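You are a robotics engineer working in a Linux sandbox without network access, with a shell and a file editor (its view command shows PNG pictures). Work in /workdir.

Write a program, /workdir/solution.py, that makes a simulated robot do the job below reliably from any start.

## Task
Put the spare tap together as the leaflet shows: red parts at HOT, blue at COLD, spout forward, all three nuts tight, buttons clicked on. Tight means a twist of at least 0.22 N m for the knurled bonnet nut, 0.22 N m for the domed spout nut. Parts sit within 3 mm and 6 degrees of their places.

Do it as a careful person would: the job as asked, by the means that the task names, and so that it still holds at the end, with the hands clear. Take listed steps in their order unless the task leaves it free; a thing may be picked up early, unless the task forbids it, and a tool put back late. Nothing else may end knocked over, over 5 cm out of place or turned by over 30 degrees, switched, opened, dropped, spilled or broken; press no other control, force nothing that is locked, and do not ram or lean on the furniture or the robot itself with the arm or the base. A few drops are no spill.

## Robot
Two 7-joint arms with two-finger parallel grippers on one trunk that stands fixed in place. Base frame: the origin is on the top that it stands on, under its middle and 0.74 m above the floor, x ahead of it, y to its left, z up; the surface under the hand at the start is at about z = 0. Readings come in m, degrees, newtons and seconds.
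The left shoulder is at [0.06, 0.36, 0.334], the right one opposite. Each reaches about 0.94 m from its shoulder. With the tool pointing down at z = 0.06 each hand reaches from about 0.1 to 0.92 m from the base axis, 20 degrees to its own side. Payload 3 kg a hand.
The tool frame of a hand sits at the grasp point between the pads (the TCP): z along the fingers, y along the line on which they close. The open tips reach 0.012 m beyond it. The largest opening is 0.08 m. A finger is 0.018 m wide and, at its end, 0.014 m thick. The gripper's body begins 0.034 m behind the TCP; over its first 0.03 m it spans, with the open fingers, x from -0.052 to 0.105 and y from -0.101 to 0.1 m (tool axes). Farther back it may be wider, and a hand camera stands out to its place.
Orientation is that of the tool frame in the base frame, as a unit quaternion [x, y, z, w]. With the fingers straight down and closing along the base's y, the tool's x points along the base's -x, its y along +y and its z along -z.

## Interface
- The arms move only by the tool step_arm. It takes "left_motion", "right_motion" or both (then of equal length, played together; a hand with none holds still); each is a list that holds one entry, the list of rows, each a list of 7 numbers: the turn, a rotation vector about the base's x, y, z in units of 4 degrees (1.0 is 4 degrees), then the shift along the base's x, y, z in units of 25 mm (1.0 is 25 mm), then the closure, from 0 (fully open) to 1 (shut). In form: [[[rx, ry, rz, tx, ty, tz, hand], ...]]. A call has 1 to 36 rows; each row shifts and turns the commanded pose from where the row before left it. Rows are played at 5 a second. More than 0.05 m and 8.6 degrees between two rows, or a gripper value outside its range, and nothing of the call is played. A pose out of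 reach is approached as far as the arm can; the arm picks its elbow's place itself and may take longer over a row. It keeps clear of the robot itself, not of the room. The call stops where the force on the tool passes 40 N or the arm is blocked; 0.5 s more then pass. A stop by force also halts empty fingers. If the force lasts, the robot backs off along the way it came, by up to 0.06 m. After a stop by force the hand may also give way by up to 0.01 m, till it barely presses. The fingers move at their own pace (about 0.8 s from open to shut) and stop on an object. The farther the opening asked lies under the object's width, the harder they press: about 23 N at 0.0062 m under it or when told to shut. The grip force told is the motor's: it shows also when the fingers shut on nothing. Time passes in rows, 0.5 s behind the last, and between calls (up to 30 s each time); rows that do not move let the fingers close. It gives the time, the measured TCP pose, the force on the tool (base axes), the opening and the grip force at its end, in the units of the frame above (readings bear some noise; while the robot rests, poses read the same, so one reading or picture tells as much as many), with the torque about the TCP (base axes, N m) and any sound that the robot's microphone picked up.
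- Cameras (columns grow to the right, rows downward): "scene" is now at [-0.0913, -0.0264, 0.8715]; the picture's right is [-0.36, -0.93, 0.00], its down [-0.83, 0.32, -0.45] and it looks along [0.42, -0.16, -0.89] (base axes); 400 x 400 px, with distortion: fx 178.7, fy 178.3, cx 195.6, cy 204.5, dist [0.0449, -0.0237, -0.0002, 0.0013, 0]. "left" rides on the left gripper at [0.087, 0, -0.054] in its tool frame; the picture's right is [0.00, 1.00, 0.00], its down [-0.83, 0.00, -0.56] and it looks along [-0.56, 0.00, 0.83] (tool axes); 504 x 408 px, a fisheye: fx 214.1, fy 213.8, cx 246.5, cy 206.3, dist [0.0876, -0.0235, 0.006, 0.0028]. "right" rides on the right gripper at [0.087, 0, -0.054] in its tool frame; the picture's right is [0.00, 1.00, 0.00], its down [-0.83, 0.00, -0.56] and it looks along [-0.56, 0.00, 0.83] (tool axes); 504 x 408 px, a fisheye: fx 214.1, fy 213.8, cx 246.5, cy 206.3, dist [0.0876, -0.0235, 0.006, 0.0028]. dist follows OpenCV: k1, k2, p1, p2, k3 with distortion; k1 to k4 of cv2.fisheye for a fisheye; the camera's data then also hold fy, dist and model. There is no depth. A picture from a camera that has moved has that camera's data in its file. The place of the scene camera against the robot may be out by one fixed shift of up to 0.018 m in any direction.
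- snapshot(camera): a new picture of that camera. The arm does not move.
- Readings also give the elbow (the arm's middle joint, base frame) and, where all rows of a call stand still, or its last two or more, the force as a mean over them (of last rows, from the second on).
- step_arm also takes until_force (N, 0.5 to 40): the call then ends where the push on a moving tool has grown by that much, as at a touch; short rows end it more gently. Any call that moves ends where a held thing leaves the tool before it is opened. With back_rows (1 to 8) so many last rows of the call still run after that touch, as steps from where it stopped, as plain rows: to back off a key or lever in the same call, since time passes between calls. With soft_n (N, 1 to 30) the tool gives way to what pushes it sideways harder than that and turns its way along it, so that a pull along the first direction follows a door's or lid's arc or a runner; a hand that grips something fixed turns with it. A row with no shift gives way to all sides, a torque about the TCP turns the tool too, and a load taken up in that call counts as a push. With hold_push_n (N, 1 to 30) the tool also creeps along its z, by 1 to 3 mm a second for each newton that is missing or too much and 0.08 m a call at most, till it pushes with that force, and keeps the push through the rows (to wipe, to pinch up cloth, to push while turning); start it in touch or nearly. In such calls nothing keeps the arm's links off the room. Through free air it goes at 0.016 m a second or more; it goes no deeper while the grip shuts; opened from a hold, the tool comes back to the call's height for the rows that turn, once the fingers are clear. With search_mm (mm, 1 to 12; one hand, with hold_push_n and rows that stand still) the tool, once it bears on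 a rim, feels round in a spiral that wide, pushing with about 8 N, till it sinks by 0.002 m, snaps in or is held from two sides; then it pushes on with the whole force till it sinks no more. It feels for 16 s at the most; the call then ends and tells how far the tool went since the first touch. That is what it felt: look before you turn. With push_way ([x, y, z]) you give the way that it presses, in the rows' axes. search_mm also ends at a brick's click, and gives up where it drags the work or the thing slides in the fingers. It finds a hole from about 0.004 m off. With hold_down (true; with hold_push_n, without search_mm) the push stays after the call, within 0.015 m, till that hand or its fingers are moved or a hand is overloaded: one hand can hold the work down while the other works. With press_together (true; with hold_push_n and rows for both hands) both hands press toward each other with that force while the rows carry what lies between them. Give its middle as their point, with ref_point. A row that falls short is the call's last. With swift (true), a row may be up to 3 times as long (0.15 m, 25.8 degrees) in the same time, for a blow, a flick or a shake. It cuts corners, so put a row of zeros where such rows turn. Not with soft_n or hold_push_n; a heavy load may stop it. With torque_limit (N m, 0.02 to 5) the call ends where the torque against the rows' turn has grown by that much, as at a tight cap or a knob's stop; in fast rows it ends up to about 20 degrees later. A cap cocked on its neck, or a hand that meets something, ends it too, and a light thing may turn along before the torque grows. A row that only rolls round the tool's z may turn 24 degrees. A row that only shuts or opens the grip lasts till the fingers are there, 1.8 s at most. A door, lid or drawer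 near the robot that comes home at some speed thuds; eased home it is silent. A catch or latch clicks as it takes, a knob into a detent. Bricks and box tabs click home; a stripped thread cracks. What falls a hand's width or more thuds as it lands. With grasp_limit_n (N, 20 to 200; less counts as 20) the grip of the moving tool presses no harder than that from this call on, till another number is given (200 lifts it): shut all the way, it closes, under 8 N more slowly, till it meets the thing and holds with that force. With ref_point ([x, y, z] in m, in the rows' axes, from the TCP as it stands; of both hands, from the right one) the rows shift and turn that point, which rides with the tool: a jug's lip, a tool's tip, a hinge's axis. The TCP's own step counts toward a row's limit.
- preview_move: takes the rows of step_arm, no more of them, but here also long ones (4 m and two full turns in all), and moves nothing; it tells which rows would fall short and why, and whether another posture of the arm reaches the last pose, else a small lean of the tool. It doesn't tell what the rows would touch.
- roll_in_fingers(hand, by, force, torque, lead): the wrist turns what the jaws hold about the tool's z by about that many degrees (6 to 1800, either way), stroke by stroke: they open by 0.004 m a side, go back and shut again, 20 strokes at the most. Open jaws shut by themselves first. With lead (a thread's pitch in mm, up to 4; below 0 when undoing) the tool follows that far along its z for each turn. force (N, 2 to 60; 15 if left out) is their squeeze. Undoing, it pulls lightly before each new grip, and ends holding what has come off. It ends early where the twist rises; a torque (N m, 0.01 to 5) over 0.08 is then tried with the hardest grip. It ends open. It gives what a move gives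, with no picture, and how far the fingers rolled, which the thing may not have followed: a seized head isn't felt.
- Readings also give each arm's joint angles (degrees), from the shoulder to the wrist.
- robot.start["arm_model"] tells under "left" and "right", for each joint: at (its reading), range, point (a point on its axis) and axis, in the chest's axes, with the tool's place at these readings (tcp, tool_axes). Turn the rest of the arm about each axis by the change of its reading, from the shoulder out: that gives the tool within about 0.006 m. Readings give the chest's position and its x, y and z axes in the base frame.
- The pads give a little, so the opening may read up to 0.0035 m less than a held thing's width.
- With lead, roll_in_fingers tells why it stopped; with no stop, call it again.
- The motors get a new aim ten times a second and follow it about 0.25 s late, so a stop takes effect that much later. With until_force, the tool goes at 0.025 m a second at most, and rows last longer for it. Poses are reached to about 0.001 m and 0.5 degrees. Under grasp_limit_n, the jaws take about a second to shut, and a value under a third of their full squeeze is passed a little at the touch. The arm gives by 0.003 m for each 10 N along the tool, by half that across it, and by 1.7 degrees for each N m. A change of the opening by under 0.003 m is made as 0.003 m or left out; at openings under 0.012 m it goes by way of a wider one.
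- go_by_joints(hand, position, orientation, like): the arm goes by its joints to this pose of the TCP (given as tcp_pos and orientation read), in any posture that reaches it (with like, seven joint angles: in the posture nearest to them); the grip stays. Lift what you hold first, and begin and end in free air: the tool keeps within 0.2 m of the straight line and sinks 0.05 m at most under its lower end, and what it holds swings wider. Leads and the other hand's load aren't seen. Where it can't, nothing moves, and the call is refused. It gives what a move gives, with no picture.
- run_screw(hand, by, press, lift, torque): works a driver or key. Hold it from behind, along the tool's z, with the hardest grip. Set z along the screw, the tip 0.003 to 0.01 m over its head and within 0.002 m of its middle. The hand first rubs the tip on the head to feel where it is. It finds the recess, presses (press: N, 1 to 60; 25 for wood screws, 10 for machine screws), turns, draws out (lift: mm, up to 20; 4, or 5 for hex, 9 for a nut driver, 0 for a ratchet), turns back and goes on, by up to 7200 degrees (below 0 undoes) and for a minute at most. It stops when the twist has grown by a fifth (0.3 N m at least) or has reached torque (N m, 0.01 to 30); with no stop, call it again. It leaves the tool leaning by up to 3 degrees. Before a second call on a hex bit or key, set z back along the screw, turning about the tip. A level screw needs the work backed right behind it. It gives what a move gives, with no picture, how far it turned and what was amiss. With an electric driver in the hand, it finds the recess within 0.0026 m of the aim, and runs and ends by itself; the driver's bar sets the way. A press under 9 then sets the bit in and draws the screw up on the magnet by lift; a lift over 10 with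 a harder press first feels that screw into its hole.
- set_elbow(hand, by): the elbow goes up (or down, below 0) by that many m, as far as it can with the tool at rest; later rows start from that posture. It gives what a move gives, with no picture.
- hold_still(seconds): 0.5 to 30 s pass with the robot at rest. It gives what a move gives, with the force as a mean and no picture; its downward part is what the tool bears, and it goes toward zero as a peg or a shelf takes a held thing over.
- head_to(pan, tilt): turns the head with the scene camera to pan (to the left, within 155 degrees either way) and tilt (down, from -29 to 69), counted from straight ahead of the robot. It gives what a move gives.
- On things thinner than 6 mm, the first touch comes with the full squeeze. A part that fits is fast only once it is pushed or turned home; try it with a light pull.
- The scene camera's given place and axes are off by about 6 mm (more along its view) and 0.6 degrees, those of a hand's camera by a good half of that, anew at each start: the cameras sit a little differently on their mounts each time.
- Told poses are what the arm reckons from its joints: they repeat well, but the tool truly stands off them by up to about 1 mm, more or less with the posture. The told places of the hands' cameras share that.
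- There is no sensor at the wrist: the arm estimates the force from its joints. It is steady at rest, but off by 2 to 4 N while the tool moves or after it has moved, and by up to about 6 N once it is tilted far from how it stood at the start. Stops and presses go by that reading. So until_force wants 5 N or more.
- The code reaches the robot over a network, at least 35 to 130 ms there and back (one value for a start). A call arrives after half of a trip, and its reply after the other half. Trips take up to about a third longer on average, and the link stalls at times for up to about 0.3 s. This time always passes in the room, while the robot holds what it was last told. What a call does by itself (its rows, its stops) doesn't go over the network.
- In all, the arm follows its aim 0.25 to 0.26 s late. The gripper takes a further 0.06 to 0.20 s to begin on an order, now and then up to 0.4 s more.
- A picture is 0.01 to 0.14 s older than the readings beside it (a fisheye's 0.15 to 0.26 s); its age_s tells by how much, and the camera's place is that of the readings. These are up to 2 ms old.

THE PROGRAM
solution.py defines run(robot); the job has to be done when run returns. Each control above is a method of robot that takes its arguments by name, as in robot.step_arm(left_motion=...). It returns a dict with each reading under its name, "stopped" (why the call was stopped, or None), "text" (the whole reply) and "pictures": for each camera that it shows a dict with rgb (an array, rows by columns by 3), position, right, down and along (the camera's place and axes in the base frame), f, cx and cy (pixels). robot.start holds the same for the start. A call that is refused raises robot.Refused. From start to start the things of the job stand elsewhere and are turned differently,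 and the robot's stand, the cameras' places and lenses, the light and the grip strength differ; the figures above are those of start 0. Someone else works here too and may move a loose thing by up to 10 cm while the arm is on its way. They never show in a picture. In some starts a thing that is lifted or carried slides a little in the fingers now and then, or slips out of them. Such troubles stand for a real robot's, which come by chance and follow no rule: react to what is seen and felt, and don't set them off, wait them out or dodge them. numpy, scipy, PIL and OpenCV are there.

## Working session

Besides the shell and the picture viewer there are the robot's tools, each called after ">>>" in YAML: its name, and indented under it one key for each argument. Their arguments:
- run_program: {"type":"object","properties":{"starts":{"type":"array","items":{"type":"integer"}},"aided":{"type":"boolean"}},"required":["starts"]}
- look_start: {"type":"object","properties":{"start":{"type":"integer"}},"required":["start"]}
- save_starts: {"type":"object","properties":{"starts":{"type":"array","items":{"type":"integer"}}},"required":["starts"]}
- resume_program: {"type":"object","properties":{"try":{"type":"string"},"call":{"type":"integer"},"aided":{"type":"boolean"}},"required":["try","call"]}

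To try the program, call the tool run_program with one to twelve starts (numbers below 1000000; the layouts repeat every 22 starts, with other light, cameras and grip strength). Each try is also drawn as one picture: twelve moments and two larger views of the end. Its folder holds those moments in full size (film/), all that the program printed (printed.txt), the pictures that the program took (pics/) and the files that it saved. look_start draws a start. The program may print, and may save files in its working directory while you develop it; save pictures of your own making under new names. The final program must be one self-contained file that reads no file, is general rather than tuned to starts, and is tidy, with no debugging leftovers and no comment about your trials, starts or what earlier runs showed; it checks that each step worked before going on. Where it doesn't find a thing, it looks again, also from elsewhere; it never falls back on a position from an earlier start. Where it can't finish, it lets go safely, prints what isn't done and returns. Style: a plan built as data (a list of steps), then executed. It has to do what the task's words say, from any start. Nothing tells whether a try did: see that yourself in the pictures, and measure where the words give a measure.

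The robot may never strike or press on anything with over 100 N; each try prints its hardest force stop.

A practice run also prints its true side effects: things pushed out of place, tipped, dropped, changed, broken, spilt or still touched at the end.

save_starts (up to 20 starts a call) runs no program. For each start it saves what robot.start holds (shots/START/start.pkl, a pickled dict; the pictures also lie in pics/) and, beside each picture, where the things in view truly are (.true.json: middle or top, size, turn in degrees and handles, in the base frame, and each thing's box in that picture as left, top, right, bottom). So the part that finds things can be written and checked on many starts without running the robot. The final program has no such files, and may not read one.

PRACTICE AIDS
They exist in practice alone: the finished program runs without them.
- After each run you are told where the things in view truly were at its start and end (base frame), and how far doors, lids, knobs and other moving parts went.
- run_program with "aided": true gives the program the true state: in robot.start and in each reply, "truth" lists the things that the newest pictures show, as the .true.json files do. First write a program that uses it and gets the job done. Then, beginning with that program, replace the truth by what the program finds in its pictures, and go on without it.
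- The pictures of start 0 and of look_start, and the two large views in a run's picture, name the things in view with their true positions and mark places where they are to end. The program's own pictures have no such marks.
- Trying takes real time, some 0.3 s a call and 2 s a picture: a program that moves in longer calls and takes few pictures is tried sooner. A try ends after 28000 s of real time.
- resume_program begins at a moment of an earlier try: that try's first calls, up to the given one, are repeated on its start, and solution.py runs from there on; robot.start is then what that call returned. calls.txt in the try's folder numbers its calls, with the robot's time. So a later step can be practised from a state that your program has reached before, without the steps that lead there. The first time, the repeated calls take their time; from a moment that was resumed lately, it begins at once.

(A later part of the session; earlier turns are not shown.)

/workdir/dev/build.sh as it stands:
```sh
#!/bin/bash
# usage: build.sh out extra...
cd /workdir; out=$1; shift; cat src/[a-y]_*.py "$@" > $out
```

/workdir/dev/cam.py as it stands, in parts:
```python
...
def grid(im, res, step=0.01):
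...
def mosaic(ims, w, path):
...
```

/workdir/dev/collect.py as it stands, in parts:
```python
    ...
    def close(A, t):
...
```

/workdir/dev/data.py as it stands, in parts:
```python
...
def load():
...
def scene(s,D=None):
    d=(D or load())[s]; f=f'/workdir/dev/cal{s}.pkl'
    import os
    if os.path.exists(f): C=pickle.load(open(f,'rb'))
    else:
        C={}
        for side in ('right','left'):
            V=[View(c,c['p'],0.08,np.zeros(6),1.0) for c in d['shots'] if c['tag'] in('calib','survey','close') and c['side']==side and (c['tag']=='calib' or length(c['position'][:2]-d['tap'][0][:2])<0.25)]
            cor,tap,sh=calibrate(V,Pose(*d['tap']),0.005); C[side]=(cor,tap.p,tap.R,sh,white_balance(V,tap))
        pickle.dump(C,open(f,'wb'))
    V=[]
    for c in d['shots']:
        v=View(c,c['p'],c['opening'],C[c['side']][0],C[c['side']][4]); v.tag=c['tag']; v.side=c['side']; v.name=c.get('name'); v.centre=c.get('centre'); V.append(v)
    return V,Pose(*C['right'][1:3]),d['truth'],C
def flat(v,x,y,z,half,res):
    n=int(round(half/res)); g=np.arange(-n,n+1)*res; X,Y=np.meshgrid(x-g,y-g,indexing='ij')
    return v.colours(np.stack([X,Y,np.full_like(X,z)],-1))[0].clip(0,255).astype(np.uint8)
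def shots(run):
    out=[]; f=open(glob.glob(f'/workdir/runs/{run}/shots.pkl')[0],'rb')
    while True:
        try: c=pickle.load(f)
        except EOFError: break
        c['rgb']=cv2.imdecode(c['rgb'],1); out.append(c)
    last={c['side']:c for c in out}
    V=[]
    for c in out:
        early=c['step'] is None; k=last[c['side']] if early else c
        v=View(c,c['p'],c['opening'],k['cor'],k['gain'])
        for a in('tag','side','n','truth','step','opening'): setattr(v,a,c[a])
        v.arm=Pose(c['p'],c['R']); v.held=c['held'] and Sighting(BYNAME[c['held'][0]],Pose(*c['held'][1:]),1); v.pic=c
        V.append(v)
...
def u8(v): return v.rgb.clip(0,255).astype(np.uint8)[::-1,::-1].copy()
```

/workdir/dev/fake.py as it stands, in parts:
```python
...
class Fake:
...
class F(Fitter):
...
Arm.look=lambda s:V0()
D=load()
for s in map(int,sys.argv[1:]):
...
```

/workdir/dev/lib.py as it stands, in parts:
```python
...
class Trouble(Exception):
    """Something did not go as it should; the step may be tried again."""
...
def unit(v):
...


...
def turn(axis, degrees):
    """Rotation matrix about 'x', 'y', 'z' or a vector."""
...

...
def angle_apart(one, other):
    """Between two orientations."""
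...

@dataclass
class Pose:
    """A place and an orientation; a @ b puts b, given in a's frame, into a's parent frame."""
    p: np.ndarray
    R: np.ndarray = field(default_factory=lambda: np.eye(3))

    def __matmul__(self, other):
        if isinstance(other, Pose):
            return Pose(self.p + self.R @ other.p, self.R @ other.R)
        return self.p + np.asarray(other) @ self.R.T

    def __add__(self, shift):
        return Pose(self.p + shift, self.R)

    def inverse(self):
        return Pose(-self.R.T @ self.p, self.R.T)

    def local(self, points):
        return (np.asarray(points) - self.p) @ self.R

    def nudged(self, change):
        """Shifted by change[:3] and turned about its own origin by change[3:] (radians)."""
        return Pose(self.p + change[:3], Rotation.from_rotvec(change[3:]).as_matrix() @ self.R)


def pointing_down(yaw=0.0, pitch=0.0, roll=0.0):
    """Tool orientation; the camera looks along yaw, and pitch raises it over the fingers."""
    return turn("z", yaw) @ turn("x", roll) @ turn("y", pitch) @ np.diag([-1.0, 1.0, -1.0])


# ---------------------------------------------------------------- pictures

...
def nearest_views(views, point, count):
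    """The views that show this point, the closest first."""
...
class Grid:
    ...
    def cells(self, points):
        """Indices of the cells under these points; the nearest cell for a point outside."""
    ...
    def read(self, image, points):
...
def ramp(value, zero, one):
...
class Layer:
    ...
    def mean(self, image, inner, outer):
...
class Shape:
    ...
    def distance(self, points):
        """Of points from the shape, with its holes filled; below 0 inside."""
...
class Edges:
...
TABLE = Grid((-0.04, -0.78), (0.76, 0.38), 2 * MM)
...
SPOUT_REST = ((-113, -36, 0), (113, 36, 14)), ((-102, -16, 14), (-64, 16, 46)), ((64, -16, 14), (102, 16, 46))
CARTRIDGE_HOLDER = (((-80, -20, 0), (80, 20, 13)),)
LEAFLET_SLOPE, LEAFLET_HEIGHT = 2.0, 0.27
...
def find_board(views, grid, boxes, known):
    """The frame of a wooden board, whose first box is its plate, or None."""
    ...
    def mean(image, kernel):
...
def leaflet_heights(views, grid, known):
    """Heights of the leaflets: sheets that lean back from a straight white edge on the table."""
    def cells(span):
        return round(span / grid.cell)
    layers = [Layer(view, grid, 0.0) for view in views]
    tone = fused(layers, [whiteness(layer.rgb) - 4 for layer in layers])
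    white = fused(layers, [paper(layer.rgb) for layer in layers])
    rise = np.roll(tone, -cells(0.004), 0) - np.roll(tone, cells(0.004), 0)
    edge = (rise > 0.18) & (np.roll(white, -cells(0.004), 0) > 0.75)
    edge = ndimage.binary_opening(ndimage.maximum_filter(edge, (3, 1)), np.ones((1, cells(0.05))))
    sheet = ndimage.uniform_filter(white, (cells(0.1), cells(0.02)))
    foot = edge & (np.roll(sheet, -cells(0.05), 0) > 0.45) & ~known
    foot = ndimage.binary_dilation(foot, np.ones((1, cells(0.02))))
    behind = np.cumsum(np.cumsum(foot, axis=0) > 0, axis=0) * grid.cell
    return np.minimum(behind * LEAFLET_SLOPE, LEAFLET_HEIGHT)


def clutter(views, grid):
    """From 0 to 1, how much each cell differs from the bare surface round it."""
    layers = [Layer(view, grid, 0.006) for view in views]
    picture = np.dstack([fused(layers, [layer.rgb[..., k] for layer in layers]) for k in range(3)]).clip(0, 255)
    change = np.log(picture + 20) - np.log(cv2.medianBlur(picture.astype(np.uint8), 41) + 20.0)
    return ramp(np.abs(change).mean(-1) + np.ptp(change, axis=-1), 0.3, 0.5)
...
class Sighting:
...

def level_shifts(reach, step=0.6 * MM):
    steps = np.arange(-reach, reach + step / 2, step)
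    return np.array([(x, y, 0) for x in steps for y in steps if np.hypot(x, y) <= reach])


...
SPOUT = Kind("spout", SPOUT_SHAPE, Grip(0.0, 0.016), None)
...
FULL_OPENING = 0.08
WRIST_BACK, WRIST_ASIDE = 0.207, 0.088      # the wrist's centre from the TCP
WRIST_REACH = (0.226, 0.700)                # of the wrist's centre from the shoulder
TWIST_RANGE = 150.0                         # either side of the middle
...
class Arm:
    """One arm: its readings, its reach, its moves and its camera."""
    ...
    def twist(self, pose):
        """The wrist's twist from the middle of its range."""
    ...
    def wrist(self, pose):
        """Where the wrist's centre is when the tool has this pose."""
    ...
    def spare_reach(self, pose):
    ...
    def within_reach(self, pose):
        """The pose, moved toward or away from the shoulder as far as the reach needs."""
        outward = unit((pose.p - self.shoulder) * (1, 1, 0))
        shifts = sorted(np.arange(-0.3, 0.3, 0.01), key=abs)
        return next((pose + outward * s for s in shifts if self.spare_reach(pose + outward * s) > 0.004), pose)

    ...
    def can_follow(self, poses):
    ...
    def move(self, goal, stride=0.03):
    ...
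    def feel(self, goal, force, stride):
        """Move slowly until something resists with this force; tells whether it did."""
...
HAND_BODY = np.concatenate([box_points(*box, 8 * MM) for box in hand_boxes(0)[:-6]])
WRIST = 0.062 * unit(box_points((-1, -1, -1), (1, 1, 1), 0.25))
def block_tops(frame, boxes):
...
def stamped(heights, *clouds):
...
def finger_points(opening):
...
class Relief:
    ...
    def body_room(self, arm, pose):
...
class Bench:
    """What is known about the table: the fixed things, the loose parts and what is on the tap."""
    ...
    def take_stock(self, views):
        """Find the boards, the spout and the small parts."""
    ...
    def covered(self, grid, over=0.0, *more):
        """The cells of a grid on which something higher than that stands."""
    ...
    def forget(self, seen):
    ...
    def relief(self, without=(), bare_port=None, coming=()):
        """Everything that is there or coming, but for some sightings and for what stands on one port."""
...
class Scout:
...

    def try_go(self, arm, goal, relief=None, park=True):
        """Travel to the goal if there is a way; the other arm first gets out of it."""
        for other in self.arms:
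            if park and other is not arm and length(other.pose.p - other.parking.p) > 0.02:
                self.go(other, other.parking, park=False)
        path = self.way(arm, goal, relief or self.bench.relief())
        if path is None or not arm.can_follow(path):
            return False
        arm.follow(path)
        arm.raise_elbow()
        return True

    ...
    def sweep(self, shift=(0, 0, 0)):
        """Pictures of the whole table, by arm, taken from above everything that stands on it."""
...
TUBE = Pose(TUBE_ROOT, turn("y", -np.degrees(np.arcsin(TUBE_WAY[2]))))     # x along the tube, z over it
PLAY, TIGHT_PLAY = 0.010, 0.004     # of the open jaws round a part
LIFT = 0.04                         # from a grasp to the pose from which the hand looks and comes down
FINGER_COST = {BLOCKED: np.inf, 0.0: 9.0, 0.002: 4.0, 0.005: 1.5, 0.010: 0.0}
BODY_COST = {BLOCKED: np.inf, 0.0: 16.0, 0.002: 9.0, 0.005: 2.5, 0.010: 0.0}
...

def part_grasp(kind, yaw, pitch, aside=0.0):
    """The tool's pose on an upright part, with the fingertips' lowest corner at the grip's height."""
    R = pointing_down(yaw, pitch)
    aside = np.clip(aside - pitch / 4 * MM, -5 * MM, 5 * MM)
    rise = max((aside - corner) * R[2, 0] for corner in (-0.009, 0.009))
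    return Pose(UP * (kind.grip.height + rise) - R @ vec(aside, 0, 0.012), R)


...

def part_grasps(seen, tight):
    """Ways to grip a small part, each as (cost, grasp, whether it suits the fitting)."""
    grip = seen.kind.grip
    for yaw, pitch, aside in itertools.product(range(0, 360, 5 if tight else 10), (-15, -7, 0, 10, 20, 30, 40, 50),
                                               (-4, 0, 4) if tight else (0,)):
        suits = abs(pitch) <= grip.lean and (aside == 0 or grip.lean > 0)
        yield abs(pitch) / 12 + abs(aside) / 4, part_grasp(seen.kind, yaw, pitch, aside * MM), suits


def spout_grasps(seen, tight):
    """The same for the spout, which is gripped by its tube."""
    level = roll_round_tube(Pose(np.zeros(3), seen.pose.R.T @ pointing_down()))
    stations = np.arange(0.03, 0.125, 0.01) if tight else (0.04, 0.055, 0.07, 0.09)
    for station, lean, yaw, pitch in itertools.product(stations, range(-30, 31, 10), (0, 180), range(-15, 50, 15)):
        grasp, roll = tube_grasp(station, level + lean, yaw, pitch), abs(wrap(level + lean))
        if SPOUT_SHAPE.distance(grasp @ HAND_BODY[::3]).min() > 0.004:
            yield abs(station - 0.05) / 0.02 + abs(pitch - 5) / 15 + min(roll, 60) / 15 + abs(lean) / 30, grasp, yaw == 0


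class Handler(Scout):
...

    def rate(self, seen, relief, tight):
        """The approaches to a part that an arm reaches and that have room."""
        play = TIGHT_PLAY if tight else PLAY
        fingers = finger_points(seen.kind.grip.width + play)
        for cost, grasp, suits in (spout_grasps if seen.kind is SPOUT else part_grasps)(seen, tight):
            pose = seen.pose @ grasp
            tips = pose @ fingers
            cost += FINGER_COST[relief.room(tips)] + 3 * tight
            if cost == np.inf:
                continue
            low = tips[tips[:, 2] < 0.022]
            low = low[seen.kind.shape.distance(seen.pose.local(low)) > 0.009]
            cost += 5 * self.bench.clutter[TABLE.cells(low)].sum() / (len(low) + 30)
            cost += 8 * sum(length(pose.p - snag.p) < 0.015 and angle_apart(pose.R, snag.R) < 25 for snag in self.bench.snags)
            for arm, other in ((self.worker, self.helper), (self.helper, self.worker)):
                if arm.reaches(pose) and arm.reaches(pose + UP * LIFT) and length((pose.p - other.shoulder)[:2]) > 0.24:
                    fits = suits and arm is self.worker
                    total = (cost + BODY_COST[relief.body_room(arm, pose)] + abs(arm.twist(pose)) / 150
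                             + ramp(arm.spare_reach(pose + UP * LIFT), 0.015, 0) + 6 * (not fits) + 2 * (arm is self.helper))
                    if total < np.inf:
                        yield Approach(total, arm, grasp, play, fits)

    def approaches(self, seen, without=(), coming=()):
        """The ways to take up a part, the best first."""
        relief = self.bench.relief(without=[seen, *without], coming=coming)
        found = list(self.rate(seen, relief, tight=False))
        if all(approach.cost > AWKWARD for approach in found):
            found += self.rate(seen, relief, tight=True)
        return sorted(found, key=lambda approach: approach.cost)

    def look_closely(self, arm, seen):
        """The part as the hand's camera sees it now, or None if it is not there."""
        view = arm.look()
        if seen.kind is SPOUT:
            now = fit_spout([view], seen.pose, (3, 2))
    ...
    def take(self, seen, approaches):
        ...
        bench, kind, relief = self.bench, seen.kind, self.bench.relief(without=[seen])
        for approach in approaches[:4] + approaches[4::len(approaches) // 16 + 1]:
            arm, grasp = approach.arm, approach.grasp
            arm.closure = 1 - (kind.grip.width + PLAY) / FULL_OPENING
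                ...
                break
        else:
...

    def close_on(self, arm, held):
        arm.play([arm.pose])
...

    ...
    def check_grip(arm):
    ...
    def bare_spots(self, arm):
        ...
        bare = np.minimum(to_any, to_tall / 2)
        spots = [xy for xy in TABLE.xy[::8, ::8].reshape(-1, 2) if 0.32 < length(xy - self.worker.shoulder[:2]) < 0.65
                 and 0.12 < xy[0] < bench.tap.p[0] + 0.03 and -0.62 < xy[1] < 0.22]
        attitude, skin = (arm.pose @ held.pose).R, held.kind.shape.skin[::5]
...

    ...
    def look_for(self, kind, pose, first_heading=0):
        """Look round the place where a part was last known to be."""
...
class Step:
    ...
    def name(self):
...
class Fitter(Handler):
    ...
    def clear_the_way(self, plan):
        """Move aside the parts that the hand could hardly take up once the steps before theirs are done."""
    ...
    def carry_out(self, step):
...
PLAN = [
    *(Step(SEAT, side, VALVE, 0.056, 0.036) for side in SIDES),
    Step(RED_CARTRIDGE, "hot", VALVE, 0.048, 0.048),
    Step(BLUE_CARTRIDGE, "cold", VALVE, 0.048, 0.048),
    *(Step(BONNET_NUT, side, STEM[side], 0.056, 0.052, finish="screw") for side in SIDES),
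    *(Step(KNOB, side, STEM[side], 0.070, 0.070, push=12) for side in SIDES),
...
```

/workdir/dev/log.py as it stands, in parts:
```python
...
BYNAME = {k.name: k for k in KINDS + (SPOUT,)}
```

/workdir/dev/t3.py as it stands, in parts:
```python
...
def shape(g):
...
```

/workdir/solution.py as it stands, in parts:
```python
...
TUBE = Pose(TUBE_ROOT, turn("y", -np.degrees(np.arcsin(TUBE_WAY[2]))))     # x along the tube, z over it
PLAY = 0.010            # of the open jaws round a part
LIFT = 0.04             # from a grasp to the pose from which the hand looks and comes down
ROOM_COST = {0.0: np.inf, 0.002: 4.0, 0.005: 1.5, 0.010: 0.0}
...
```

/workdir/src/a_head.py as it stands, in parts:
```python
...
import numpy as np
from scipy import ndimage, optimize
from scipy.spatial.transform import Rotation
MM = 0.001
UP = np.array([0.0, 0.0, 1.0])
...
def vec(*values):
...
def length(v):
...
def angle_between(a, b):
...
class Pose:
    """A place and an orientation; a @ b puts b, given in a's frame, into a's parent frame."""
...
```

```bash
cd /workdir; export OMP_NUM_THREADS=1; timeout 560 python dev/fake.py 1 3 4 7 > /tmp/f1.txt 2>&1 & timeout 560 python dev/fake.py 8 10 13 17 > /tmp/f2.txt 2>&1; wait; cat /tmp/f1.txt /tmp/f2.txt
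```

```text
3 6
START 1 43
r ring 255 -284 L30 c3;cleared 6s
r seat 314 -313 L20 c2; 0s|r seat 228 -234 L30 c3; 0s|r cartridge 440 118 L0 c0; 0s|r cartridge 308 -71 L0 c0; 0s|r nut 314 167 L0 c1; 0s|r nut 274 67 L0 c0; 0s|r knob 212 68 L0 c0; 0s|r knob 424 13 L0 c0; 0s|l button 360 -308 L15 c10;r button 408 20 L0 c0; 1s|r button 317 -257 L10 c2; 0s|r diverter 337 -209 L0 c1; 0s|r ring 312 -588 L0 c0; 0s|r spout 416 -365 L30 c14; 1s|r ring 122 -71 L15 c2; 0s|r nut 337 3 L0 c0; 0s|262 2151
3 6
START 3 39
r ring 210 -293 L40 c10;r ring 274 -193 L20 c2;cleared 8s
r seat 145 -204 L50 c12;r seat 168 -28 L0 c0; 1s|TROUBLE the hand has no room at the rubber seat 0s|r cartridge 533 41 L0 c0; 0s|r cartridge 154 -147 L30 c3; 0s|r nut 403 133 L0 c2; 0s|r nut 329 -13 L0 c0; 0s|r knob 318 193 L0 c0; 0s|r knob 261 90 L0 c0; 0s|r button 343 -202 L7 c2; 0s|l button 345 -270 L7 c9;r button 328 -108 L0 c0; 1s|l diverter 382 -218 L50 c14;r diverter 328 -108 L0 c0; 1s|r ring 296 -588 L0 c0; 0s|r spout 261 -394 L16 c4; 0s|r ring 136 116 L0 c0; 0s|r nut 372 66 L0 c0; 0s|289 2475
3 6
START 4 41
r ring 333 -123 L0 c0;cleared 7s
r seat 395 85 L0 c0; 1s|r seat 97 84 L15 c2; 0s|r cartridge 441 133 L0 c0; 1s|r cartridge 441 246 L0 c0; 1s|r nut 175 35 L0 c0; 1s|r nut 330 122 L0 c0; 1s|r knob 92 21 L50 c21;l knob 136 148 L30 c11;l knob 136 148 L30 c11;l knob 136 148 L30 c11;l knob 136 148 L30 c11;l knob 136 148 L30 c11;l knob 136 148 L30 c11;l knob 136 148 L30 c11;TROUBLE the knob could not be taken up 5s|l knob 136 148 L30 c11;l knob 136 148 L30 c11;l knob 136 148 L30 c11;l knob 136 148 L30 c11;l knob 136 148 L30 c11;l knob 136 148 L30 c11;l knob 136 148 L30 c11;l knob 136 148 L30 c11;TROUBLE the knob could not be taken up 4s|r button 315 -174 L0 c0; 1s|r button 205 -206 L30 c3; 0s|r diverter 449 42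 L0 c0; 1s|r ring 312 196 L0 c0; 0s|r spout 389 -456 L23 c1; 0s|r ring 174 -150 L30 c3; 0s|r nut 563 109 L0 c3; 1s|418 2709
3 6
START 7 42
r ring 311 -224 L10 c1;r ring 243 -207 L30 c3;cleared 7s
r seat 346 -152 L15 c8; 0s|r seat 282 108 L0 c0; 0s|r cartridge 108 -144 L40 c5;l cartridge 120 164 L30 c11;l cartridge 120 164 L30 c11;l cartridge 120 164 L30 c11;l cartridge 120 164 L30 c11;l cartridge 120 164 L30 c11;l cartridge 120 164 L30 c11;l cartridge 120 164 L30 c11;TROUBLE the red cartridge could not be taken up 3s|r cartridge 214 58 L0 c0; 0s|r nut 143 94 L0 c0; 0s|r nut 445 31 L0 c1; 0s|r knob 320 179 L0 c0; 0s|r knob 322 54 L0 c0; 0s|r button 301 -312 L20 c2; 0s|r button 358 -379 L10 c2; 0s|r diverter 339 -119 L0 c0; 0s|r ring 328 -28 L0 c0; 0s| scan [True, True, True] scan [True, True, True]TROUBLE 'V0' object has no attribute 'colours' 0s|r ring 328 -572 L0 c0; 0s|r nut 457 114 L0 c0; 0s|355 2671
3 6
START 8 44
r ring 301 -179 L10 c1;cleared 7s
r seat 501 -313 L20 c3; 0s|r seat 196 -295 L50 c11;r seat 312 -572 L0 c0; 1s|r cartridge 103 108 L7 c1; 0s|r cartridge 218 132 L0 c0; 0s|r nut 319 15 L0 c0; 0s|r nut 318 131 L0 c0; 0s|r knob 289 225 L0 c0; 0s|r knob 550 167 L0 c7; 2s|r button 265 -259 L30 c3; 0s|r button 335 -253 L10 c3; 0s|r diverter 195 -136 L20 c2; 0s|r ring 392 164 L0 c0; 0s|r spout 395 -451 L0 c14; handover -61 1s|r ring 177 -74 L0 c1; 0s|r nut 406 73 L0 c0; 0s|276 2269
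3 6
START 10 39
cleared 9s
r seat 446 -7 L10 c1; 0s|r seat 341 351 L0 c1; 0s|r cartridge 291 -214 L20 c2; 0s|r cartridge 310 168 L0 c0; 0s|TROUBLE the hand has no room at the bonnet nut 1s|TROUBLE the hand has no room at the bonnet nut 1s|r knob 214 -216 L30 c3; 0s|r knob 327 -52 L0 c0; 0s|r button 331 -148 L0 c0; 0s|r button 340 -276 L10 c5; 0s|r diverter 469 107 L0 c0; 0s|TROUBLE the hand has no room at the bearing ring 2s|r spout 268 -295 L23 c8; handover 100 0s|TROUBLE the hand has no room at the bearing ring 2s|r nut 361 56 L0 c0; 0s|189 1562
3 6
START 13 41
r button 378 -284 L7 c13;r ring 202 -208 L30 c3;cleared 9s
r seat 469 42 L0 c0; 1s|r cartridge 146 -220 L40 c10;r seat 142 -268 L50 c11;r seat 248 -620 L0 c0; 2s|r cartridge 328 -556 L0 c0; 0s|r cartridge 169 26 L0 c0; 0s|r nut 114 86 L0 c1; 0s|r nut 309 42 L0 c0; 1s|r knob 391 36 L0 c0; 0s|r knob 234 74 L0 c0; 1s|r button 337 -299 L10 c4; 0s|r button 328 -108 L0 c0; 1s|r diverter 341 -22 L0 c0; 1s|r ring 328 116 L0 c0; 1s|TROUBLE the hand has no room at the spout 1s|r ring 139 -39 L15 c1; 0s|r nut 505 97 L0 c0; 0s|269 2138
3 6
START 17 41
r ring 260 -98 L0 c1;cleared 10s
r seat 281 52 L0 c0; 0s|r seat 505 176 L30 c8; 0s|r cartridge 85 65 L20 c2; 0s|l cartridge 214 218 L30 c11;r cartridge 392 196 L0 c0; 1s|r nut 300 167 L0 c0; 0s|r nut 339 39 L0 c0; 0s|r knob 226 -196 L30 c3; 0s|r knob 375 118 L0 c0; 0s|r button 304 -164 L0 c3; 0s| scan [True, True, True] scan [True, True, True]r spout 310 -280 L29 c30; scan [True, True, True]TROUBLE 'V0' object has no attribute 'colours' 1s|r diverter 176 97 L0 c0; 0s|r ring 248 116 L0 c0; 0s|r spout 390 -510 L16 c4; 0s|TROUBLE the hand has no room at the bearing ring 1s|TROUBLE the hand has no room at the domed nut 2s|257 2291
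```

```bash
cd /workdir; python - <<'E'
def sub(path, a, b, n=1):
    s=open(path).read(); assert a in s, (path, a); open(path,'w').write(s.replace(a,b) if n==0 else s.replace(a,b,n))
s=open('dev/fake.py').read()
i=s.index("D=load()")
s=s[:i]+'''
import os
def setup(s):
    f=F(Fake(pickle.load(open(f'/workdir/shots/{s%22}/start.pkl','rb')))); f.helper,f.worker=f.arms; f.sweep(); path=f'/workdir/dev/bench{s}.pkl'
    if not os.path.exists(path):
        V,tap,T,C=scene(s); W=[v for v in V if v.tag in('survey','calib')]
        b=Bench(tap,f.arms,W); b.take_stock(W); N=lambda L:[(x.kind.name,x.pose.p,x.pose.R,x.score) for x in L]
        pickle.dump(dict(tap=(tap.p,tap.R),fixtures=b.fixtures.astype(np.float16),clutter=b.clutter.astype(np.float16),loose=N(b.loose)),open(path,'wb'))
    st=pickle.load(open(path,'rb'))
    b=f.bench=Bench.__new__(Bench); b.tap=Pose(*st['tap']); b.fixtures=st['fixtures'].astype(np.float32); b.clutter=st['clutter'].astype(np.float32)
    b.loose=[Sighting(BYNAME[n],Pose(p,R),sc) for n,p,R,sc in st['loose']]; b.fitted=[]; b.snags=[]
    return f
def picture(f):
    b=f.bench; h=b.relief().grown[0.0]; im=cv2.applyColorMap((np.sqrt(h.clip(0,.15)/.15)*255).astype(np.uint8),cv2.COLORMAP_VIRIDIS)[...,::-1].copy()
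    im[(b.clutter>.5)&(h<=0)]=(130,60,60); im=im[::-1,::-1].copy()
    for x in b.loose:
        i,j=TABLE.cells(x.pose.p); cv2.putText(im,x.kind.name.split()[-1][:4]+'%d'%(x.score*10),(im.shape[1]-int(j)-14,im.shape[0]-int(i)-8),0,.36,(255,255,255),1)
    return im[60:]
if __name__=='__main__':
  for s in map(int,sys.argv[1:]):
    f=setup(s); print('START',s,end=': ')
    t0=time.time(); f.clear_the_way(PLAN); print('cleared %.0fs'%(time.time()-t0))
    for st in PLAN:
        try: f.carry_out(st)
        except (Trouble,AttributeError) as e: print('TROUBLE',e,end=''); f.worker.held=f.helper.held=None
        print(end='|')
    print()
'''
open('dev/fake.py','w').write(s)
E
cat > /tmp/a.py <<'E'
import sys; sys.path.insert(0,'/workdir/dev')
from fake import *
S=list(map(int,sys.argv[1:]))
ims=[picture(setup(s)) for s in S]
cam.mosaic(ims,3,'/tmp/a.png')
E
export OMP_NUM_THREADS=1; python /tmp/a.py 1 3 4 7 11 & python /tmp/a.py 8 10 13 17; wait; python /tmp/a.py 3 4 7 10 13 17
```

```text
(no output)
```

View /tmp/a.png

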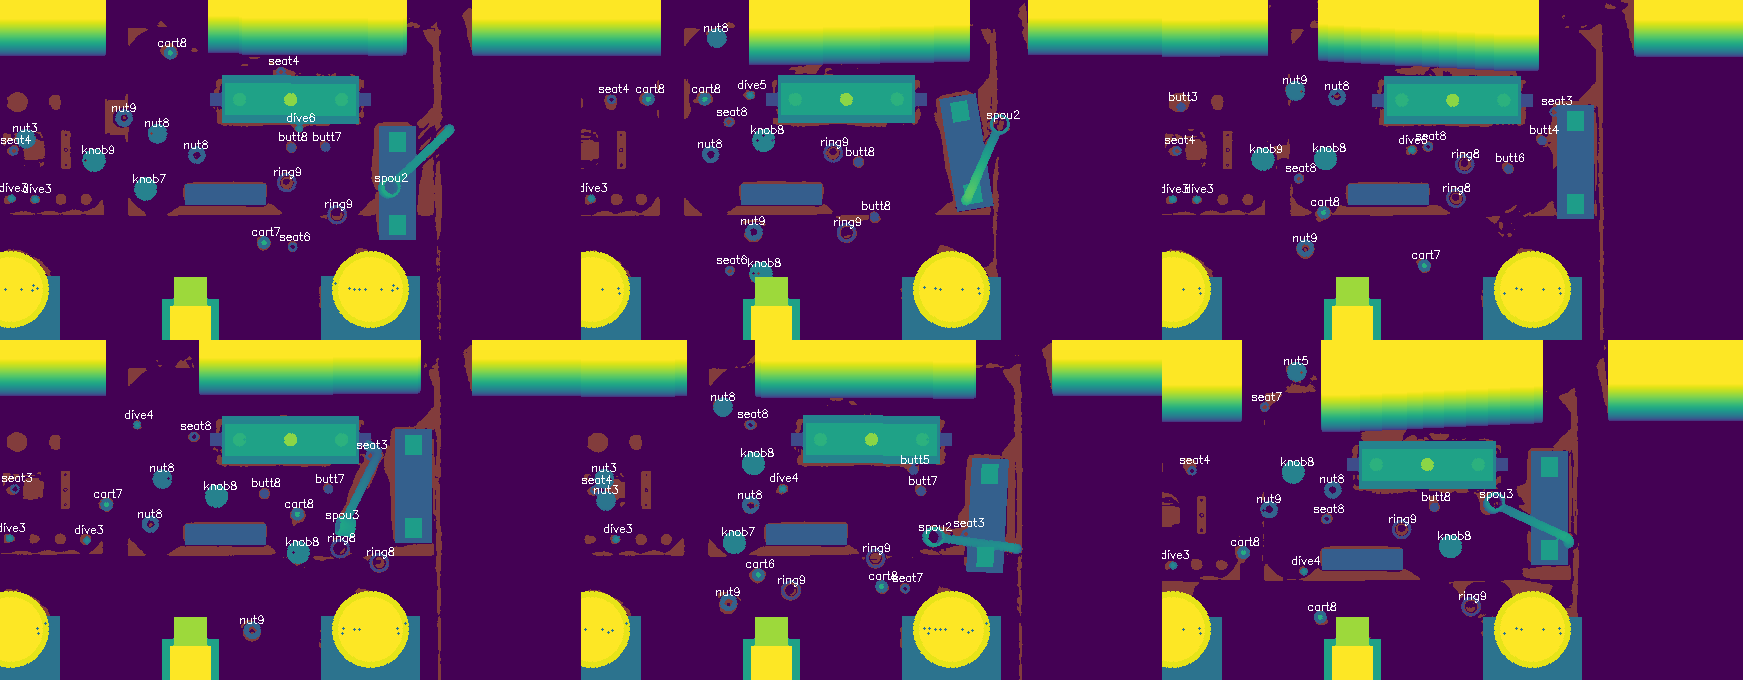

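```bash
cd /workdir; cat > /tmp/a.py <<'E'
import sys; sys.path.insert(0,'/workdir/dev')
from fake import *
def diag(s,xy,alone=False):
    f=setup(s); b=f.bench; x=min(b.loose,key=lambda x:length(x.pose.p[:2]-xy))
    rel=b.relief(without=b.loose if alone else [x]); H=rel.grown[0.0]; fing=finger_points(x.kind.grip.width+.004); out={}
    G=spout_grasps(x,True) if x.kind is SPOUT else ((0,part_grasp(x.kind,y,p,a*MM),(y,p,a)) for y in range(0,360,5) for p in (-25,-15,-7,0,7,14,20,25,30,35,40,45) for a in (-6,0,6))
    for c,g,info in G:
        pose=x.pose@g
        def pen(P): return float((H[TABLE.cells(P)].clip(0)-P[:,2]).max())
        pf=pen(pose@fing); pb=pen(pose@HAND_BODY)
        for arm in f.arms:
            sp=arm.spare_reach(pose); tw=abs(arm.twist(pose)); pw=pen(arm.wrist(pose)+WRIST)
            bad=max(pf,0)+max(pb+.002,0)+max(pw,0)+max(-sp,0)+max(tw-150,0)/1000
            out.setdefault(arm.side,[]).append((round(bad*1000,1),round(angle_between(-pose.R[:,2],UP)),info,'f%.0f b%.0f w%.0f sp%.0f tw%.0f'%(pf*1e3,pb*1e3,pw*1e3,sp*1e3,tw)))
    print(s,x.kind.name,x.pose.p*1000,'alone' if alone else '')
    for k,v in out.items(): v.sort(key=lambda t:t[:2]); print('  ',k,sum(t[0]==0 for t in v),*v[:2])
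for a in [(3,(.495,-.181)),(10,(.057,-.12)),(10,(.19,-.38)),(10,(.19,-.38),1),(13,(.243,-.32)),(17,(.106,-.24)),(17,(.58,.11)),(4,(.092,.021))]: diag(*a)
E
python /tmp/a.py
```

```text
3 rubber seat [ 495.55 -181.31   -0.  ] 
   left 0 (6.0, 0, (355, 0, 6), 'f6 b-2 w-103 sp80 tw91') (18.2, 7, (355, -7, 6), 'f16 b0 w-96 sp96 tw91')
   right 0 (6.0, 0, (355, 0, 6), 'f6 b-2 w-63 sp176 tw72') (18.2, 7, (355, -7, 6), 'f16 b0 w-63 sp157 tw72')
10 bonnet nut [  58.37 -123.66   -0.  ] 
   left 485 (0.0, 14, (270, 14, 6), 'f-9 b-50 w-135 sp236 tw45') (0.0, 14, (275, 14, 6), 'f-9 b-40 w-135 sp236 tw50')
   right 0 (7.8, 14, (75, 14, 0), 'f-9 b-23 w-182 sp-8 tw60') (7.9, 45, (350, 45, -6), 'f-9 b-15 w-125 sp-8 tw144')
10 bearing ring [ 193.76 -377.48    0.  ] 
   left 56 (0.0, 0, (160, 0, -6), 'f-1 b-3 w-158 sp26 tw76') (0.0, 0, (160, 0, 0), 'f-1 b-10 w-68 sp29 tw75')
   right 0 (10.5, 40, (0, 40, -6), 'f-1 b9 w-148 sp2 tw38') (10.5, 40, (0, 40, 0), 'f-1 b9 w-148 sp2 tw38')
10 bearing ring [ 193.76 -377.48    0.  ] alone
   left 67 (0.0, 0, (145, 0, -6), 'f-1 b-13 w-80 sp25 tw91') (0.0, 0, (150, 0, -6), 'f-1 b-13 w-80 sp26 tw86')
   right 0 (3.8, 45, (45, 45, -6), 'f-1 b-5 w-159 sp-4 tw6') (3.8, 45, (45, 45, 0), 'f-1 b-5 w-159 sp-4 tw6')
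13 spout [ 244.6  -320.08   12.82] 
   left 5 (0.0, 10, True, 'f-2 b-29 w-171 sp26 tw23') (0.0, 10, True, 'f-2 b-29 w-172 sp17 tw24')
   right 0 (8.0, 35, True, 'f3 b3 w-184 sp8 tw137') (8.0, 35, False, 'f3 b3 w-184 sp8 tw43')
17 bearing ring [ 106.11 -237.19    0.  ] 
   left 161 (0.0, 0, (225, 0, -6), 'f-1 b-33 w-158 sp180 tw5') (0.0, 0, (230, 0, -6), 'f-1 b-33 w-158 sp180 tw0')
   right 41 (0.0, 40, (65, 40, 6), 'f-1 b-12 w-169 sp0 tw49') (0.0, 40, (70, 40, 6), 'f-1 b-12 w-169 sp0 tw44')
17 domed nut [575.5  111.64  -0.  ] 
   left 0 (68.4, 7, (300, -7, -6), 'f-4 b66 w-122 sp225 tw10') (68.4, 15, (300, -15, 0), 'f-4 b66 w-93 sp237 tw11')
   right 0 (68.4, 7, (300, -7, -6), 'f-4 b66 w-10 sp72 tw148') (68.4, 15, (300, -15, 0), 'f-4 b66 w-42 sp66 tw147')
4 knob [92.15 21.06 -0.  ] 
   left 9 (0.0, 45, (10, 45, -6), 'f-14 b-2 w-142 sp81 tw139') (0.0, 45, (10, 45, 0), 'f-14 b-2 w-142 sp81 tw139')
   right 21 (0.0, 45, (10, 45, -6), 'f-14 b-2 w-150 sp161 tw119') (0.0, 45, (10, 45, 0), 'f-14 b-2 w-150 sp161 tw119')
```

```bash
cd /workdir; cat > /tmp/a.py <<'E'
import sys; sys.path.insert(0,'/workdir/dev')
from data import *
V,tap,T,C=scene(17)
print([(t['name'],t['centre'],t['size'],t['yaw']) for t in T if 'leaf' in t['name'] or 'dome' in t['name']])
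W=nearest_views(V,vec(.575,.11,0),8)
print([(v.tag,(v.pose.p*1000).round()) for v in W])
cam.mosaic([u8(W[0]),u8(W[2]),u8(W[4])],3,'/tmp/a.png')
E
python /tmp/a.py
```

```text
[('domed spout nut', [0.576, 0.112, 0.013], [0.038, 0.038, 0.026], 1.0), ('tap leaflet', [0.564, -0.156, 0.133], [0.42, 0.193, 0.265], -87.0), ('can opener leaflet', [0.579, 0.44, 0.133], [0.42, 0.193, 0.265], -90.0), ('pump leaflet', [0.579, -0.727, 0.133], [0.42, 0.193, 0.265], -90.0), ('tap leaflet', [0.566, -0.155, 0.133], [0.42, 0.193, 0.265], -87.0)]
[('close', array([511., 175., 198.])), ('close', array([343.,  36., 197.])), ('survey', array([463., 200., 298.])), ('survey', array([460.,  37., 302.])), ('close', array([283.,  50., 198.])), ('calib', array([347., -75., 243.])), ('calib', array([341., -71., 245.])), ('survey', array([ 470., -163.,  302.]))]
```

View /tmp/a.png

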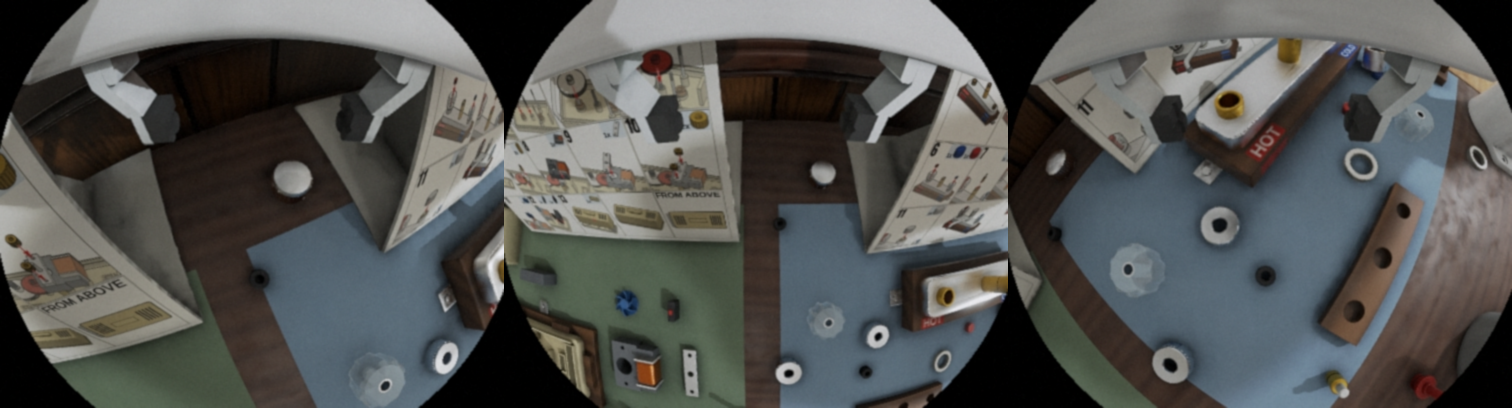

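```bash
cd /workdir; cat > dev/ed.py <<'E'
def sub(path, a, b, n=1):
    path='/workdir/'+path; s=open(path).read(); assert a in s, (path, a); open(path,'w').write(s.replace(a,b) if n==0 else s.replace(a,b,n))
def between(path, a, b, new):
    path='/workdir/'+path; s=open(path).read(); i=s.index(a); j=s.index(b,i) if b else len(s); open(path,'w').write(s[:i]+new+s[j:])
E
PYTHONPATH=dev python - <<'E'
from ed import *
between('src/c_tz_room.py','    foot = ndimage.binary_dilation(foot','def clutter','''    feet, count = ndimage.label(ndimage.binary_dilation(foot, np.ones((3, cells(0.04)))))
    heights = np.zeros(grid.shape)
    for label in range(1, count + 1):
        points = grid.xy[foot & (feet == label)]
        slope, offset = np.polyfit(points[:, 1], points[:, 0], 1)
        back, along = unit(vec(1, -slope)), unit(vec(slope, 1))
        beside = np.maximum((points @ along).min() - grid.xy @ along, grid.xy @ along - (points @ along).max())
        behind = (grid.xy - (offset, 0)) @ back + 0.002
        heights = np.maximum(heights, (beside < 0.002) * np.clip(behind * LEAFLET_SLOPE, 0, LEAFLET_HEIGHT))
    return heights


''')
sub('src/g_arm.py','WRIST_REACH = (0.226, 0.700) ','WRIST_REACH = (0.215, 0.712) ')
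sub('src/g_arm.py','outward * s) > 0.004)','outward * s) > 0.012)')
sub('src/g_arm.py','np.arange(-0.3, 0.3, 0.01)','np.arange(-0.3, 0.3, 0.005)')
sub('src/i_scout.py','''    def try_go(self, arm, goal, relief=None, park=True):
        """Travel to the goal if there is a way; the other arm first gets out of it."""''','''    def try_go(self, arm, goal, relief=None, onward=(), park=True):
        """Travel to the goal if there is a way to it and on to these poses; the other arm first gets out of it."""''')
sub('src/i_scout.py','arm.can_follow(path):','arm.can_follow([*path, *onward]):')
p='src/j_handle.py'
between(p,'def part_grasps','def spout_grasps','''def part_grasps(seen, tight):
    """Ways to grip a small part, each as (cost, grasp, whether it suits the fitting)."""
    grip = seen.kind.grip
    pitches = (-15, -7, 0, 7, 14, 21, 28, 35, 40, 45) if tight else (-15, 0, 10, 20, 30, 40)
    for pitch, aside in itertools.product(pitches, (-4, 0, 4) if tight else (0,)):
        grasp = part_grasp(seen.kind, pitch, aside * MM)
        suits = abs(pitch) <= grip.lean and (aside == 0 or grip.lean > 0)
        for yaw in range(0, 360, 5 if tight else 10):
            yield abs(pitch) / 12 + abs(aside) / 4, Pose(np.zeros(3), turn("z", yaw)) @ grasp, suits


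''')
sub(p,'def part_grasp(kind, yaw, pitch, aside=0.0):','def part_grasp(kind, pitch, aside):')
sub(p,'R = pointing_down(yaw, pitch)\n    aside = np.clip(aside - pitch / 4 * MM, -5 * MM, 5 * MM)','R = pointing_down(0, pitch)\n    aside = np.clip(aside - np.clip(pitch / 4, -5, 5) * MM, -6 * MM, 6 * MM)')
between(p,'@dataclass\nclass Approach','def part_grasp(','''@dataclass
class Approach:
    """A way to take up a part.

    grasp is the tool's pose in the part's frame once the jaws are shut. They come down with this opening,
    so far off the part's middle along the line on which they close. suits tells whether it can be fitted so.
    """
    cost: float
    arm: Arm
    grasp: Pose
    opening: float
    off_middle: float
    suits: bool

    def goal(self, seen):
        return seen.pose @ self.grasp @ Pose(vec(0, self.off_middle, 0))

    def hover(self, seen):
        return self.arm.within_reach(self.goal(seen) + UP * LIFT)


def unlike(approaches):
    """The approaches without those that are much like a better one."""
    kept = []
    for approach in approaches:
        if all(other.arm is not approach.arm or angle_apart(other.grasp.R, approach.grasp.R) > 14 for other in kept):
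            kept.append(approach)
            yield approach


''')
between(p,'    def rate(self','    def approaches(','''    def rate(self, seen, relief, tight):
        """The approaches to a part that an arm reaches and that have room."""
        jaws = [(seen.kind.grip.width + play, off) for play, off in (TIGHT_JAWS if tight else [(PLAY, 0.0)])]
        fingers = [finger_points(opening) for opening, _ in jaws]
        for cost, grasp, suits in (spout_grasps if seen.kind is SPOUT else part_grasps)(seen, tight):
            for (opening, off), points in zip(jaws, fingers):
                pose = seen.pose @ grasp @ Pose(vec(0, off, 0))
                room = FINGER_COST[relief.room(pose @ points)]
                if room == np.inf:
                    continue
                total = cost + room + 3 * tight + abs(off) / 0.001 + self.hand_cost(seen, pose, pose @ points)
                for arm in self.arms:
                    fits = suits and arm is self.worker
                    extra = self.arm_cost(arm, pose, relief) + 6 * (not fits)
                    if extra < np.inf:
                        yield Approach(total + extra, arm, grasp, opening, off, fits)

    def hand_cost(self, seen, pose, fingers):
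        """For fingers that come down on something unknown, and for a pose that has failed before."""
        low = fingers[fingers[:, 2] < 0.022]
        low = low[seen.kind.shape.distance(seen.pose.local(low)) > 0.009]
        return (5 * self.bench.clutter[TABLE.cells(low)].sum() / (len(low) + 30)
                + 8 * sum(length(pose.p - snag.p) < 0.015 and angle_apart(pose.R, snag.R) < 25 for snag in self.bench.snags))

    def arm_cost(self, arm, pose, relief):
        """For a pose near the arm's limits, near the other arm or with little room for the hand's body."""
        spare, twist = arm.spare_reach(pose), abs(arm.twist(pose))
        if spare < 0 or twist > TWIST_RANGE:
            return np.inf
        other = self.helper if arm is self.worker else self.worker
        return (BODY_COST[relief.body_room(arm, pose)] + twist / 150 + 4 * ramp(spare, 0.025, 0) + 2 * (arm is self.helper)
                + 6 * ramp(length((pose.p - other.shoulder)[:2]), 0.26, 0.14))

''')
between(p,'        for approach in approaches[:4]','    def close_on(','''        for approach in itertools.islice(unlike(approaches), 40):
            arm = approach.arm
            arm.closure = 1 - (kind.grip.width + PLAY) / FULL_OPENING
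            if self.try_go(arm, approach.hover(seen), relief, [approach.goal(seen)]):
                break
        else:
            raise Trouble(f"no arm finds a way to the {kind.name}")
        now = self.look_closely(arm, seen)
        if now is None:
            bench.forget(seen)
            self.look_for(kind, seen.pose)
            return None
        seen.pose = now.pose
        goal, hover = approach.goal(seen), approach.hover(seen)
        arm.closure = 1 - approach.opening / FULL_OPENING
        arm.move(hover)
        if arm.feel(goal, 8, 4 * MM) and arm.pose.p[2] > goal.p[2] + 0.002:
            bench.snags.append(goal)
            raise Trouble(f"the hand met something over the {kind.name}")
        bench.forget(seen)
        self.close_on(arm, Sighting(kind, approach.grasp.inverse() + arm.pose.R.T @ (goal.p - arm.pose.p), 1.0))
        arm.move(arm.pose + UP * 0.004)
        arm.move(hover, 0.012)
        self.check_grip(arm)
        return approach

''')
sub(p,'PLAY, TIGHT_PLAY = 0.010, 0.004     # of the open jaws round a part','PLAY = 0.010                        # of the open jaws round a part\nTIGHT_JAWS = (0.004, 0.0), (0.012, -0.004), (0.012, 0.004)      # where room is short: play, and how far off the middle')
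sub(p,'''if 0.32 < length(xy - self.worker.shoulder[:2]) < 0.65
                 and 0.12 < xy[0] < bench.tap.p[0] + 0.03 and -0.62 < xy[1] < 0.22]''','''if 0.32 < length(xy - self.worker.shoulder[:2]) < 0.65
                 and length(xy - self.helper.shoulder[:2]) > 0.3 and 0.15 < xy[0] < bench.tap.p[0] + 0.03 and -0.62 < xy[1] < 0.22]''')
sub('src/d_parts.py','def level_shifts','def level_shifts')
E
dev/build.sh dev/lib.py; cat > /tmp/a.py <<'E'
import sys; sys.path.insert(0,'/workdir/dev')
from data import *
D=load()
for s in D:
    V,tap,T,C=scene(s,D); W=[v for v in V if v.tag=='survey']
    H=leaflet_heights(W,TABLE,TABLE.xy[...,0]<tap.p[0]+.045)
    b=Bench(tap,[Arm(type('R',(),dict(start=pickle.load(open(f'shots/{s}/start.pkl','rb')))),k) for k in('left','right')],W)
    out=[]
    for name,t in {t['name']:t for t in T if 'leaflet' in t['name']}.items():
        F=Pose(vec(*t['centre'][:2],0),turn('z',t['yaw']+90)); ys=np.arange(-.25,.25,.001); P=F@np.stack([0*ys,ys,0*ys],1); ok=(P[:,1]>-.77)&(P[:,1]<.37); on=(H[TABLE.cells(P)]>0)&ok
        if not on.any(): out.append(name[:4]+' none'); continue
        xs=np.arange(-.13,0,.001); yy=ys[on].mean(); Q=F@np.stack([xs,0*xs+yy,0*xs],1)
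        out.append(f'{name[:4]} ends {ys[on].min()*1e3:.0f} {ys[on].max()*1e3:.0f} n{on.sum()} foot {xs[H[TABLE.cells(Q)]>0].min()*1e3:.0f}')
    print(s,out)
    path=f'/workdir/dev/bench{s}.pkl'; st=pickle.load(open(path,'rb'))
    for boxes in (CARTRIDGE_HOLDER, SPOUT_REST):
        fr=find_board(W,TABLE,boxes,b.covered(TABLE))
        if fr: b.fixtures=stamped(b.fixtures,block_tops(fr,boxes))
    st['fixtures']=b.fixtures.astype(np.float16); pickle.dump(st,open(path,'wb'))
E
python /tmp/a.py
```

```text
1 ['tap  ends -215 211 n427 foot -97']
3 ['tap  ends -213 197 n411 foot -107', 'pump ends 7 207 n201 foot -98']
4 ['tap  ends -213 211 n425 foot -96', 'pump ends -42 210 n253 foot -95']
7 ['tap  ends -214 208 n423 foot -97']
8 ['tap  ends -216 210 n427 foot -102', 'pump ends -43 207 n251 foot -98']
10 ['tap  ends -213 211 n425 foot -99', 'can  ends -215 -21 n195 foot -98']
11 ['tap  ends -229 209 n439 foot -97', 'can  ends -217 179 n397 foot -98']
13 ['tap  ends -214 209 n424 foot -98', 'pump ends 7 207 n201 foot -98', 'can  ends -211 -21 n191 foot -98']
17 ['tap  ends -212 212 n425 foot -99', 'can  ends -209 -71 n139 foot -100', 'pump ends -43 209 n253 foot -97']
```

```bash
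cd /workdir; PYTHONPATH=dev python - <<'E'
from ed import *
sub('src/c_tz_room.py','''        slope, offset = np.polyfit(points[:, 1], points[:, 0], 1)
''','''        slope, offset = stats.siegelslopes(points[:, 0], points[:, 1])
        points = points[np.abs(points[:, 0] - offset - slope * points[:, 1]) < 0.005]
        slope, offset = np.polyfit(points[:, 1], points[:, 0], 1)
''')
sub('src/a_head.py','from scipy import ndimage, optimize','from scipy import ndimage, stats')
E
grep -c optimize src/*.py | grep -v ":0"; dev/build.sh dev/lib.py; python /tmp/a.py;  export OMP_NUM_THREADS=1; timeout 400 python dev/fake.py 1 3 4 7 11 > /tmp/f1.txt 2>&1 & timeout 400 python dev/fake.py 8 10 13 17 > /tmp/f2.txt 2>&1; wait; cat /tmp/f1.txt /tmp/f2.txt | sed -E 's/r [a-z]+ -?[0-9]+ -?[0-9]+ L[0-9]+ c[0-4];\|/|/g'
```

```text
1 ['tap  ends -215 209 n425 foot -97']
3 ['tap  ends -215 197 n413 foot -107', 'pump ends 7 209 n203 foot -98']
4 ['tap  ends -213 211 n425 foot -96', 'pump ends -42 208 n251 foot -95']
7 ['tap  ends -214 208 n423 foot -97']
8 ['tap  ends -216 210 n427 foot -102', 'pump ends -43 209 n253 foot -98']
10 ['tap  ends -213 211 n425 foot -99', 'can  ends -215 -21 n195 foot -98']
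11 ['tap  ends -215 209 n425 foot -99', 'can  ends -217 179 n397 foot -98']
13 ['tap  ends -214 211 n426 foot -98', 'pump ends 7 209 n203 foot -98', 'can  ends -212 -21 n192 foot -99']
17 ['tap  ends -212 212 n425 foot -99', 'can  ends -211 -71 n141 foot -100', 'pump ends -43 209 n253 foot -100']
START 1: cleared 5s
||||||||r button 360 -308 L0 c5;||||r spout 416 -365 L30 c14;|r ring 255 -284 L40 c10;||
START 3: r ring 210 -293 L40 c9;r ring 274 -193 L10 c1;cleared 33s
l seat 145 -204 L0 c12;|r seat 496 -181 L0 c34;|||||||||r diverter 382 -218 L30 c8;|||||
START 4: r ring 333 -123 L0 c0;cleared 14s
||||||r knob 92 21 L45 c24;|||||||||
START 7: r ring 311 -224 L10 c1;r ring 243 -207 L20 c3;cleared 12s
r seat 346 -152 L15 c8;||r cartridge 108 -144 L30 c5;|||||||||| scan [True, True, True] scan [True, True, True]TROUBLE 'V0' object has no attribute 'colours'|||
START 11: r ring 189 -463 L40 c13;cleared 25s
||r cartridge 156 -242 L40 c11;|r cartridge 131 -188 L30 c6;|||||r button 270 -495 L15 c6;| scan [True, True, True] scan [True, True, True]r spout 326 -537 L23 c12; scan [True, True, True]TROUBLE 'V0' object has no attribute 'colours'|||r spout 319 -29 L7 c5; handover 100 handover 79|r ring 362 -511 L15 c9;||
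START 8: r ring 301 -179 L0 c0;cleared 25s
|r seat 196 -295 L40 c12;|||||||||||r spout 395 -451 L0 c10; handover -61|||
START 10: cleared 25s
||||l nut 58 -124 L15 c11;|||||||l ring 194 -377 L15 c16;|r spout 268 -295 L23 c8; handover 100|r ring 222 -299 L40 c13;||
START 13: r button 378 -284 L10 c11;r ring 202 -208 L30 c3;cleared 28s
|l seat 142 -268 L15 c22;|r cartridge 146 -220 L40 c10;||||||||||l spout 245 -320 L21 c27;r spout 418 195 L3 c7;r spout 418 195 L3 c7;r spout 418 195 L3 c7;r spout 418 195 L3 c7;r spout 418 195 L3 c7;r spout 418 195 L3 c7;r spout 418 195 L3 c7;TROUBLE the spout could not be taken up|||
START 17: r ring 260 -98 L0 c1;cleared 26s
||||||||| scan [True, True, True] scan [True, True, True]l spout 310 -280 L16 c14; scan [True, True, True]TROUBLE 'V0' object has no attribute 'colours'|||r spout 383 256 L12 c8;r spout 383 256 L12 c8;r spout 383 256 L12 c8;r spout 383 256 L12 c8;r spout 383 256 L12 c8;r spout 383 256 L12 c8;r spout 383 256 L12 c8;r spout 383 256 L12 c8;TROUBLE the spout could not be taken up|r ring 106 -237 L45 c13;|l nut 575 112 L7 c22;|
```

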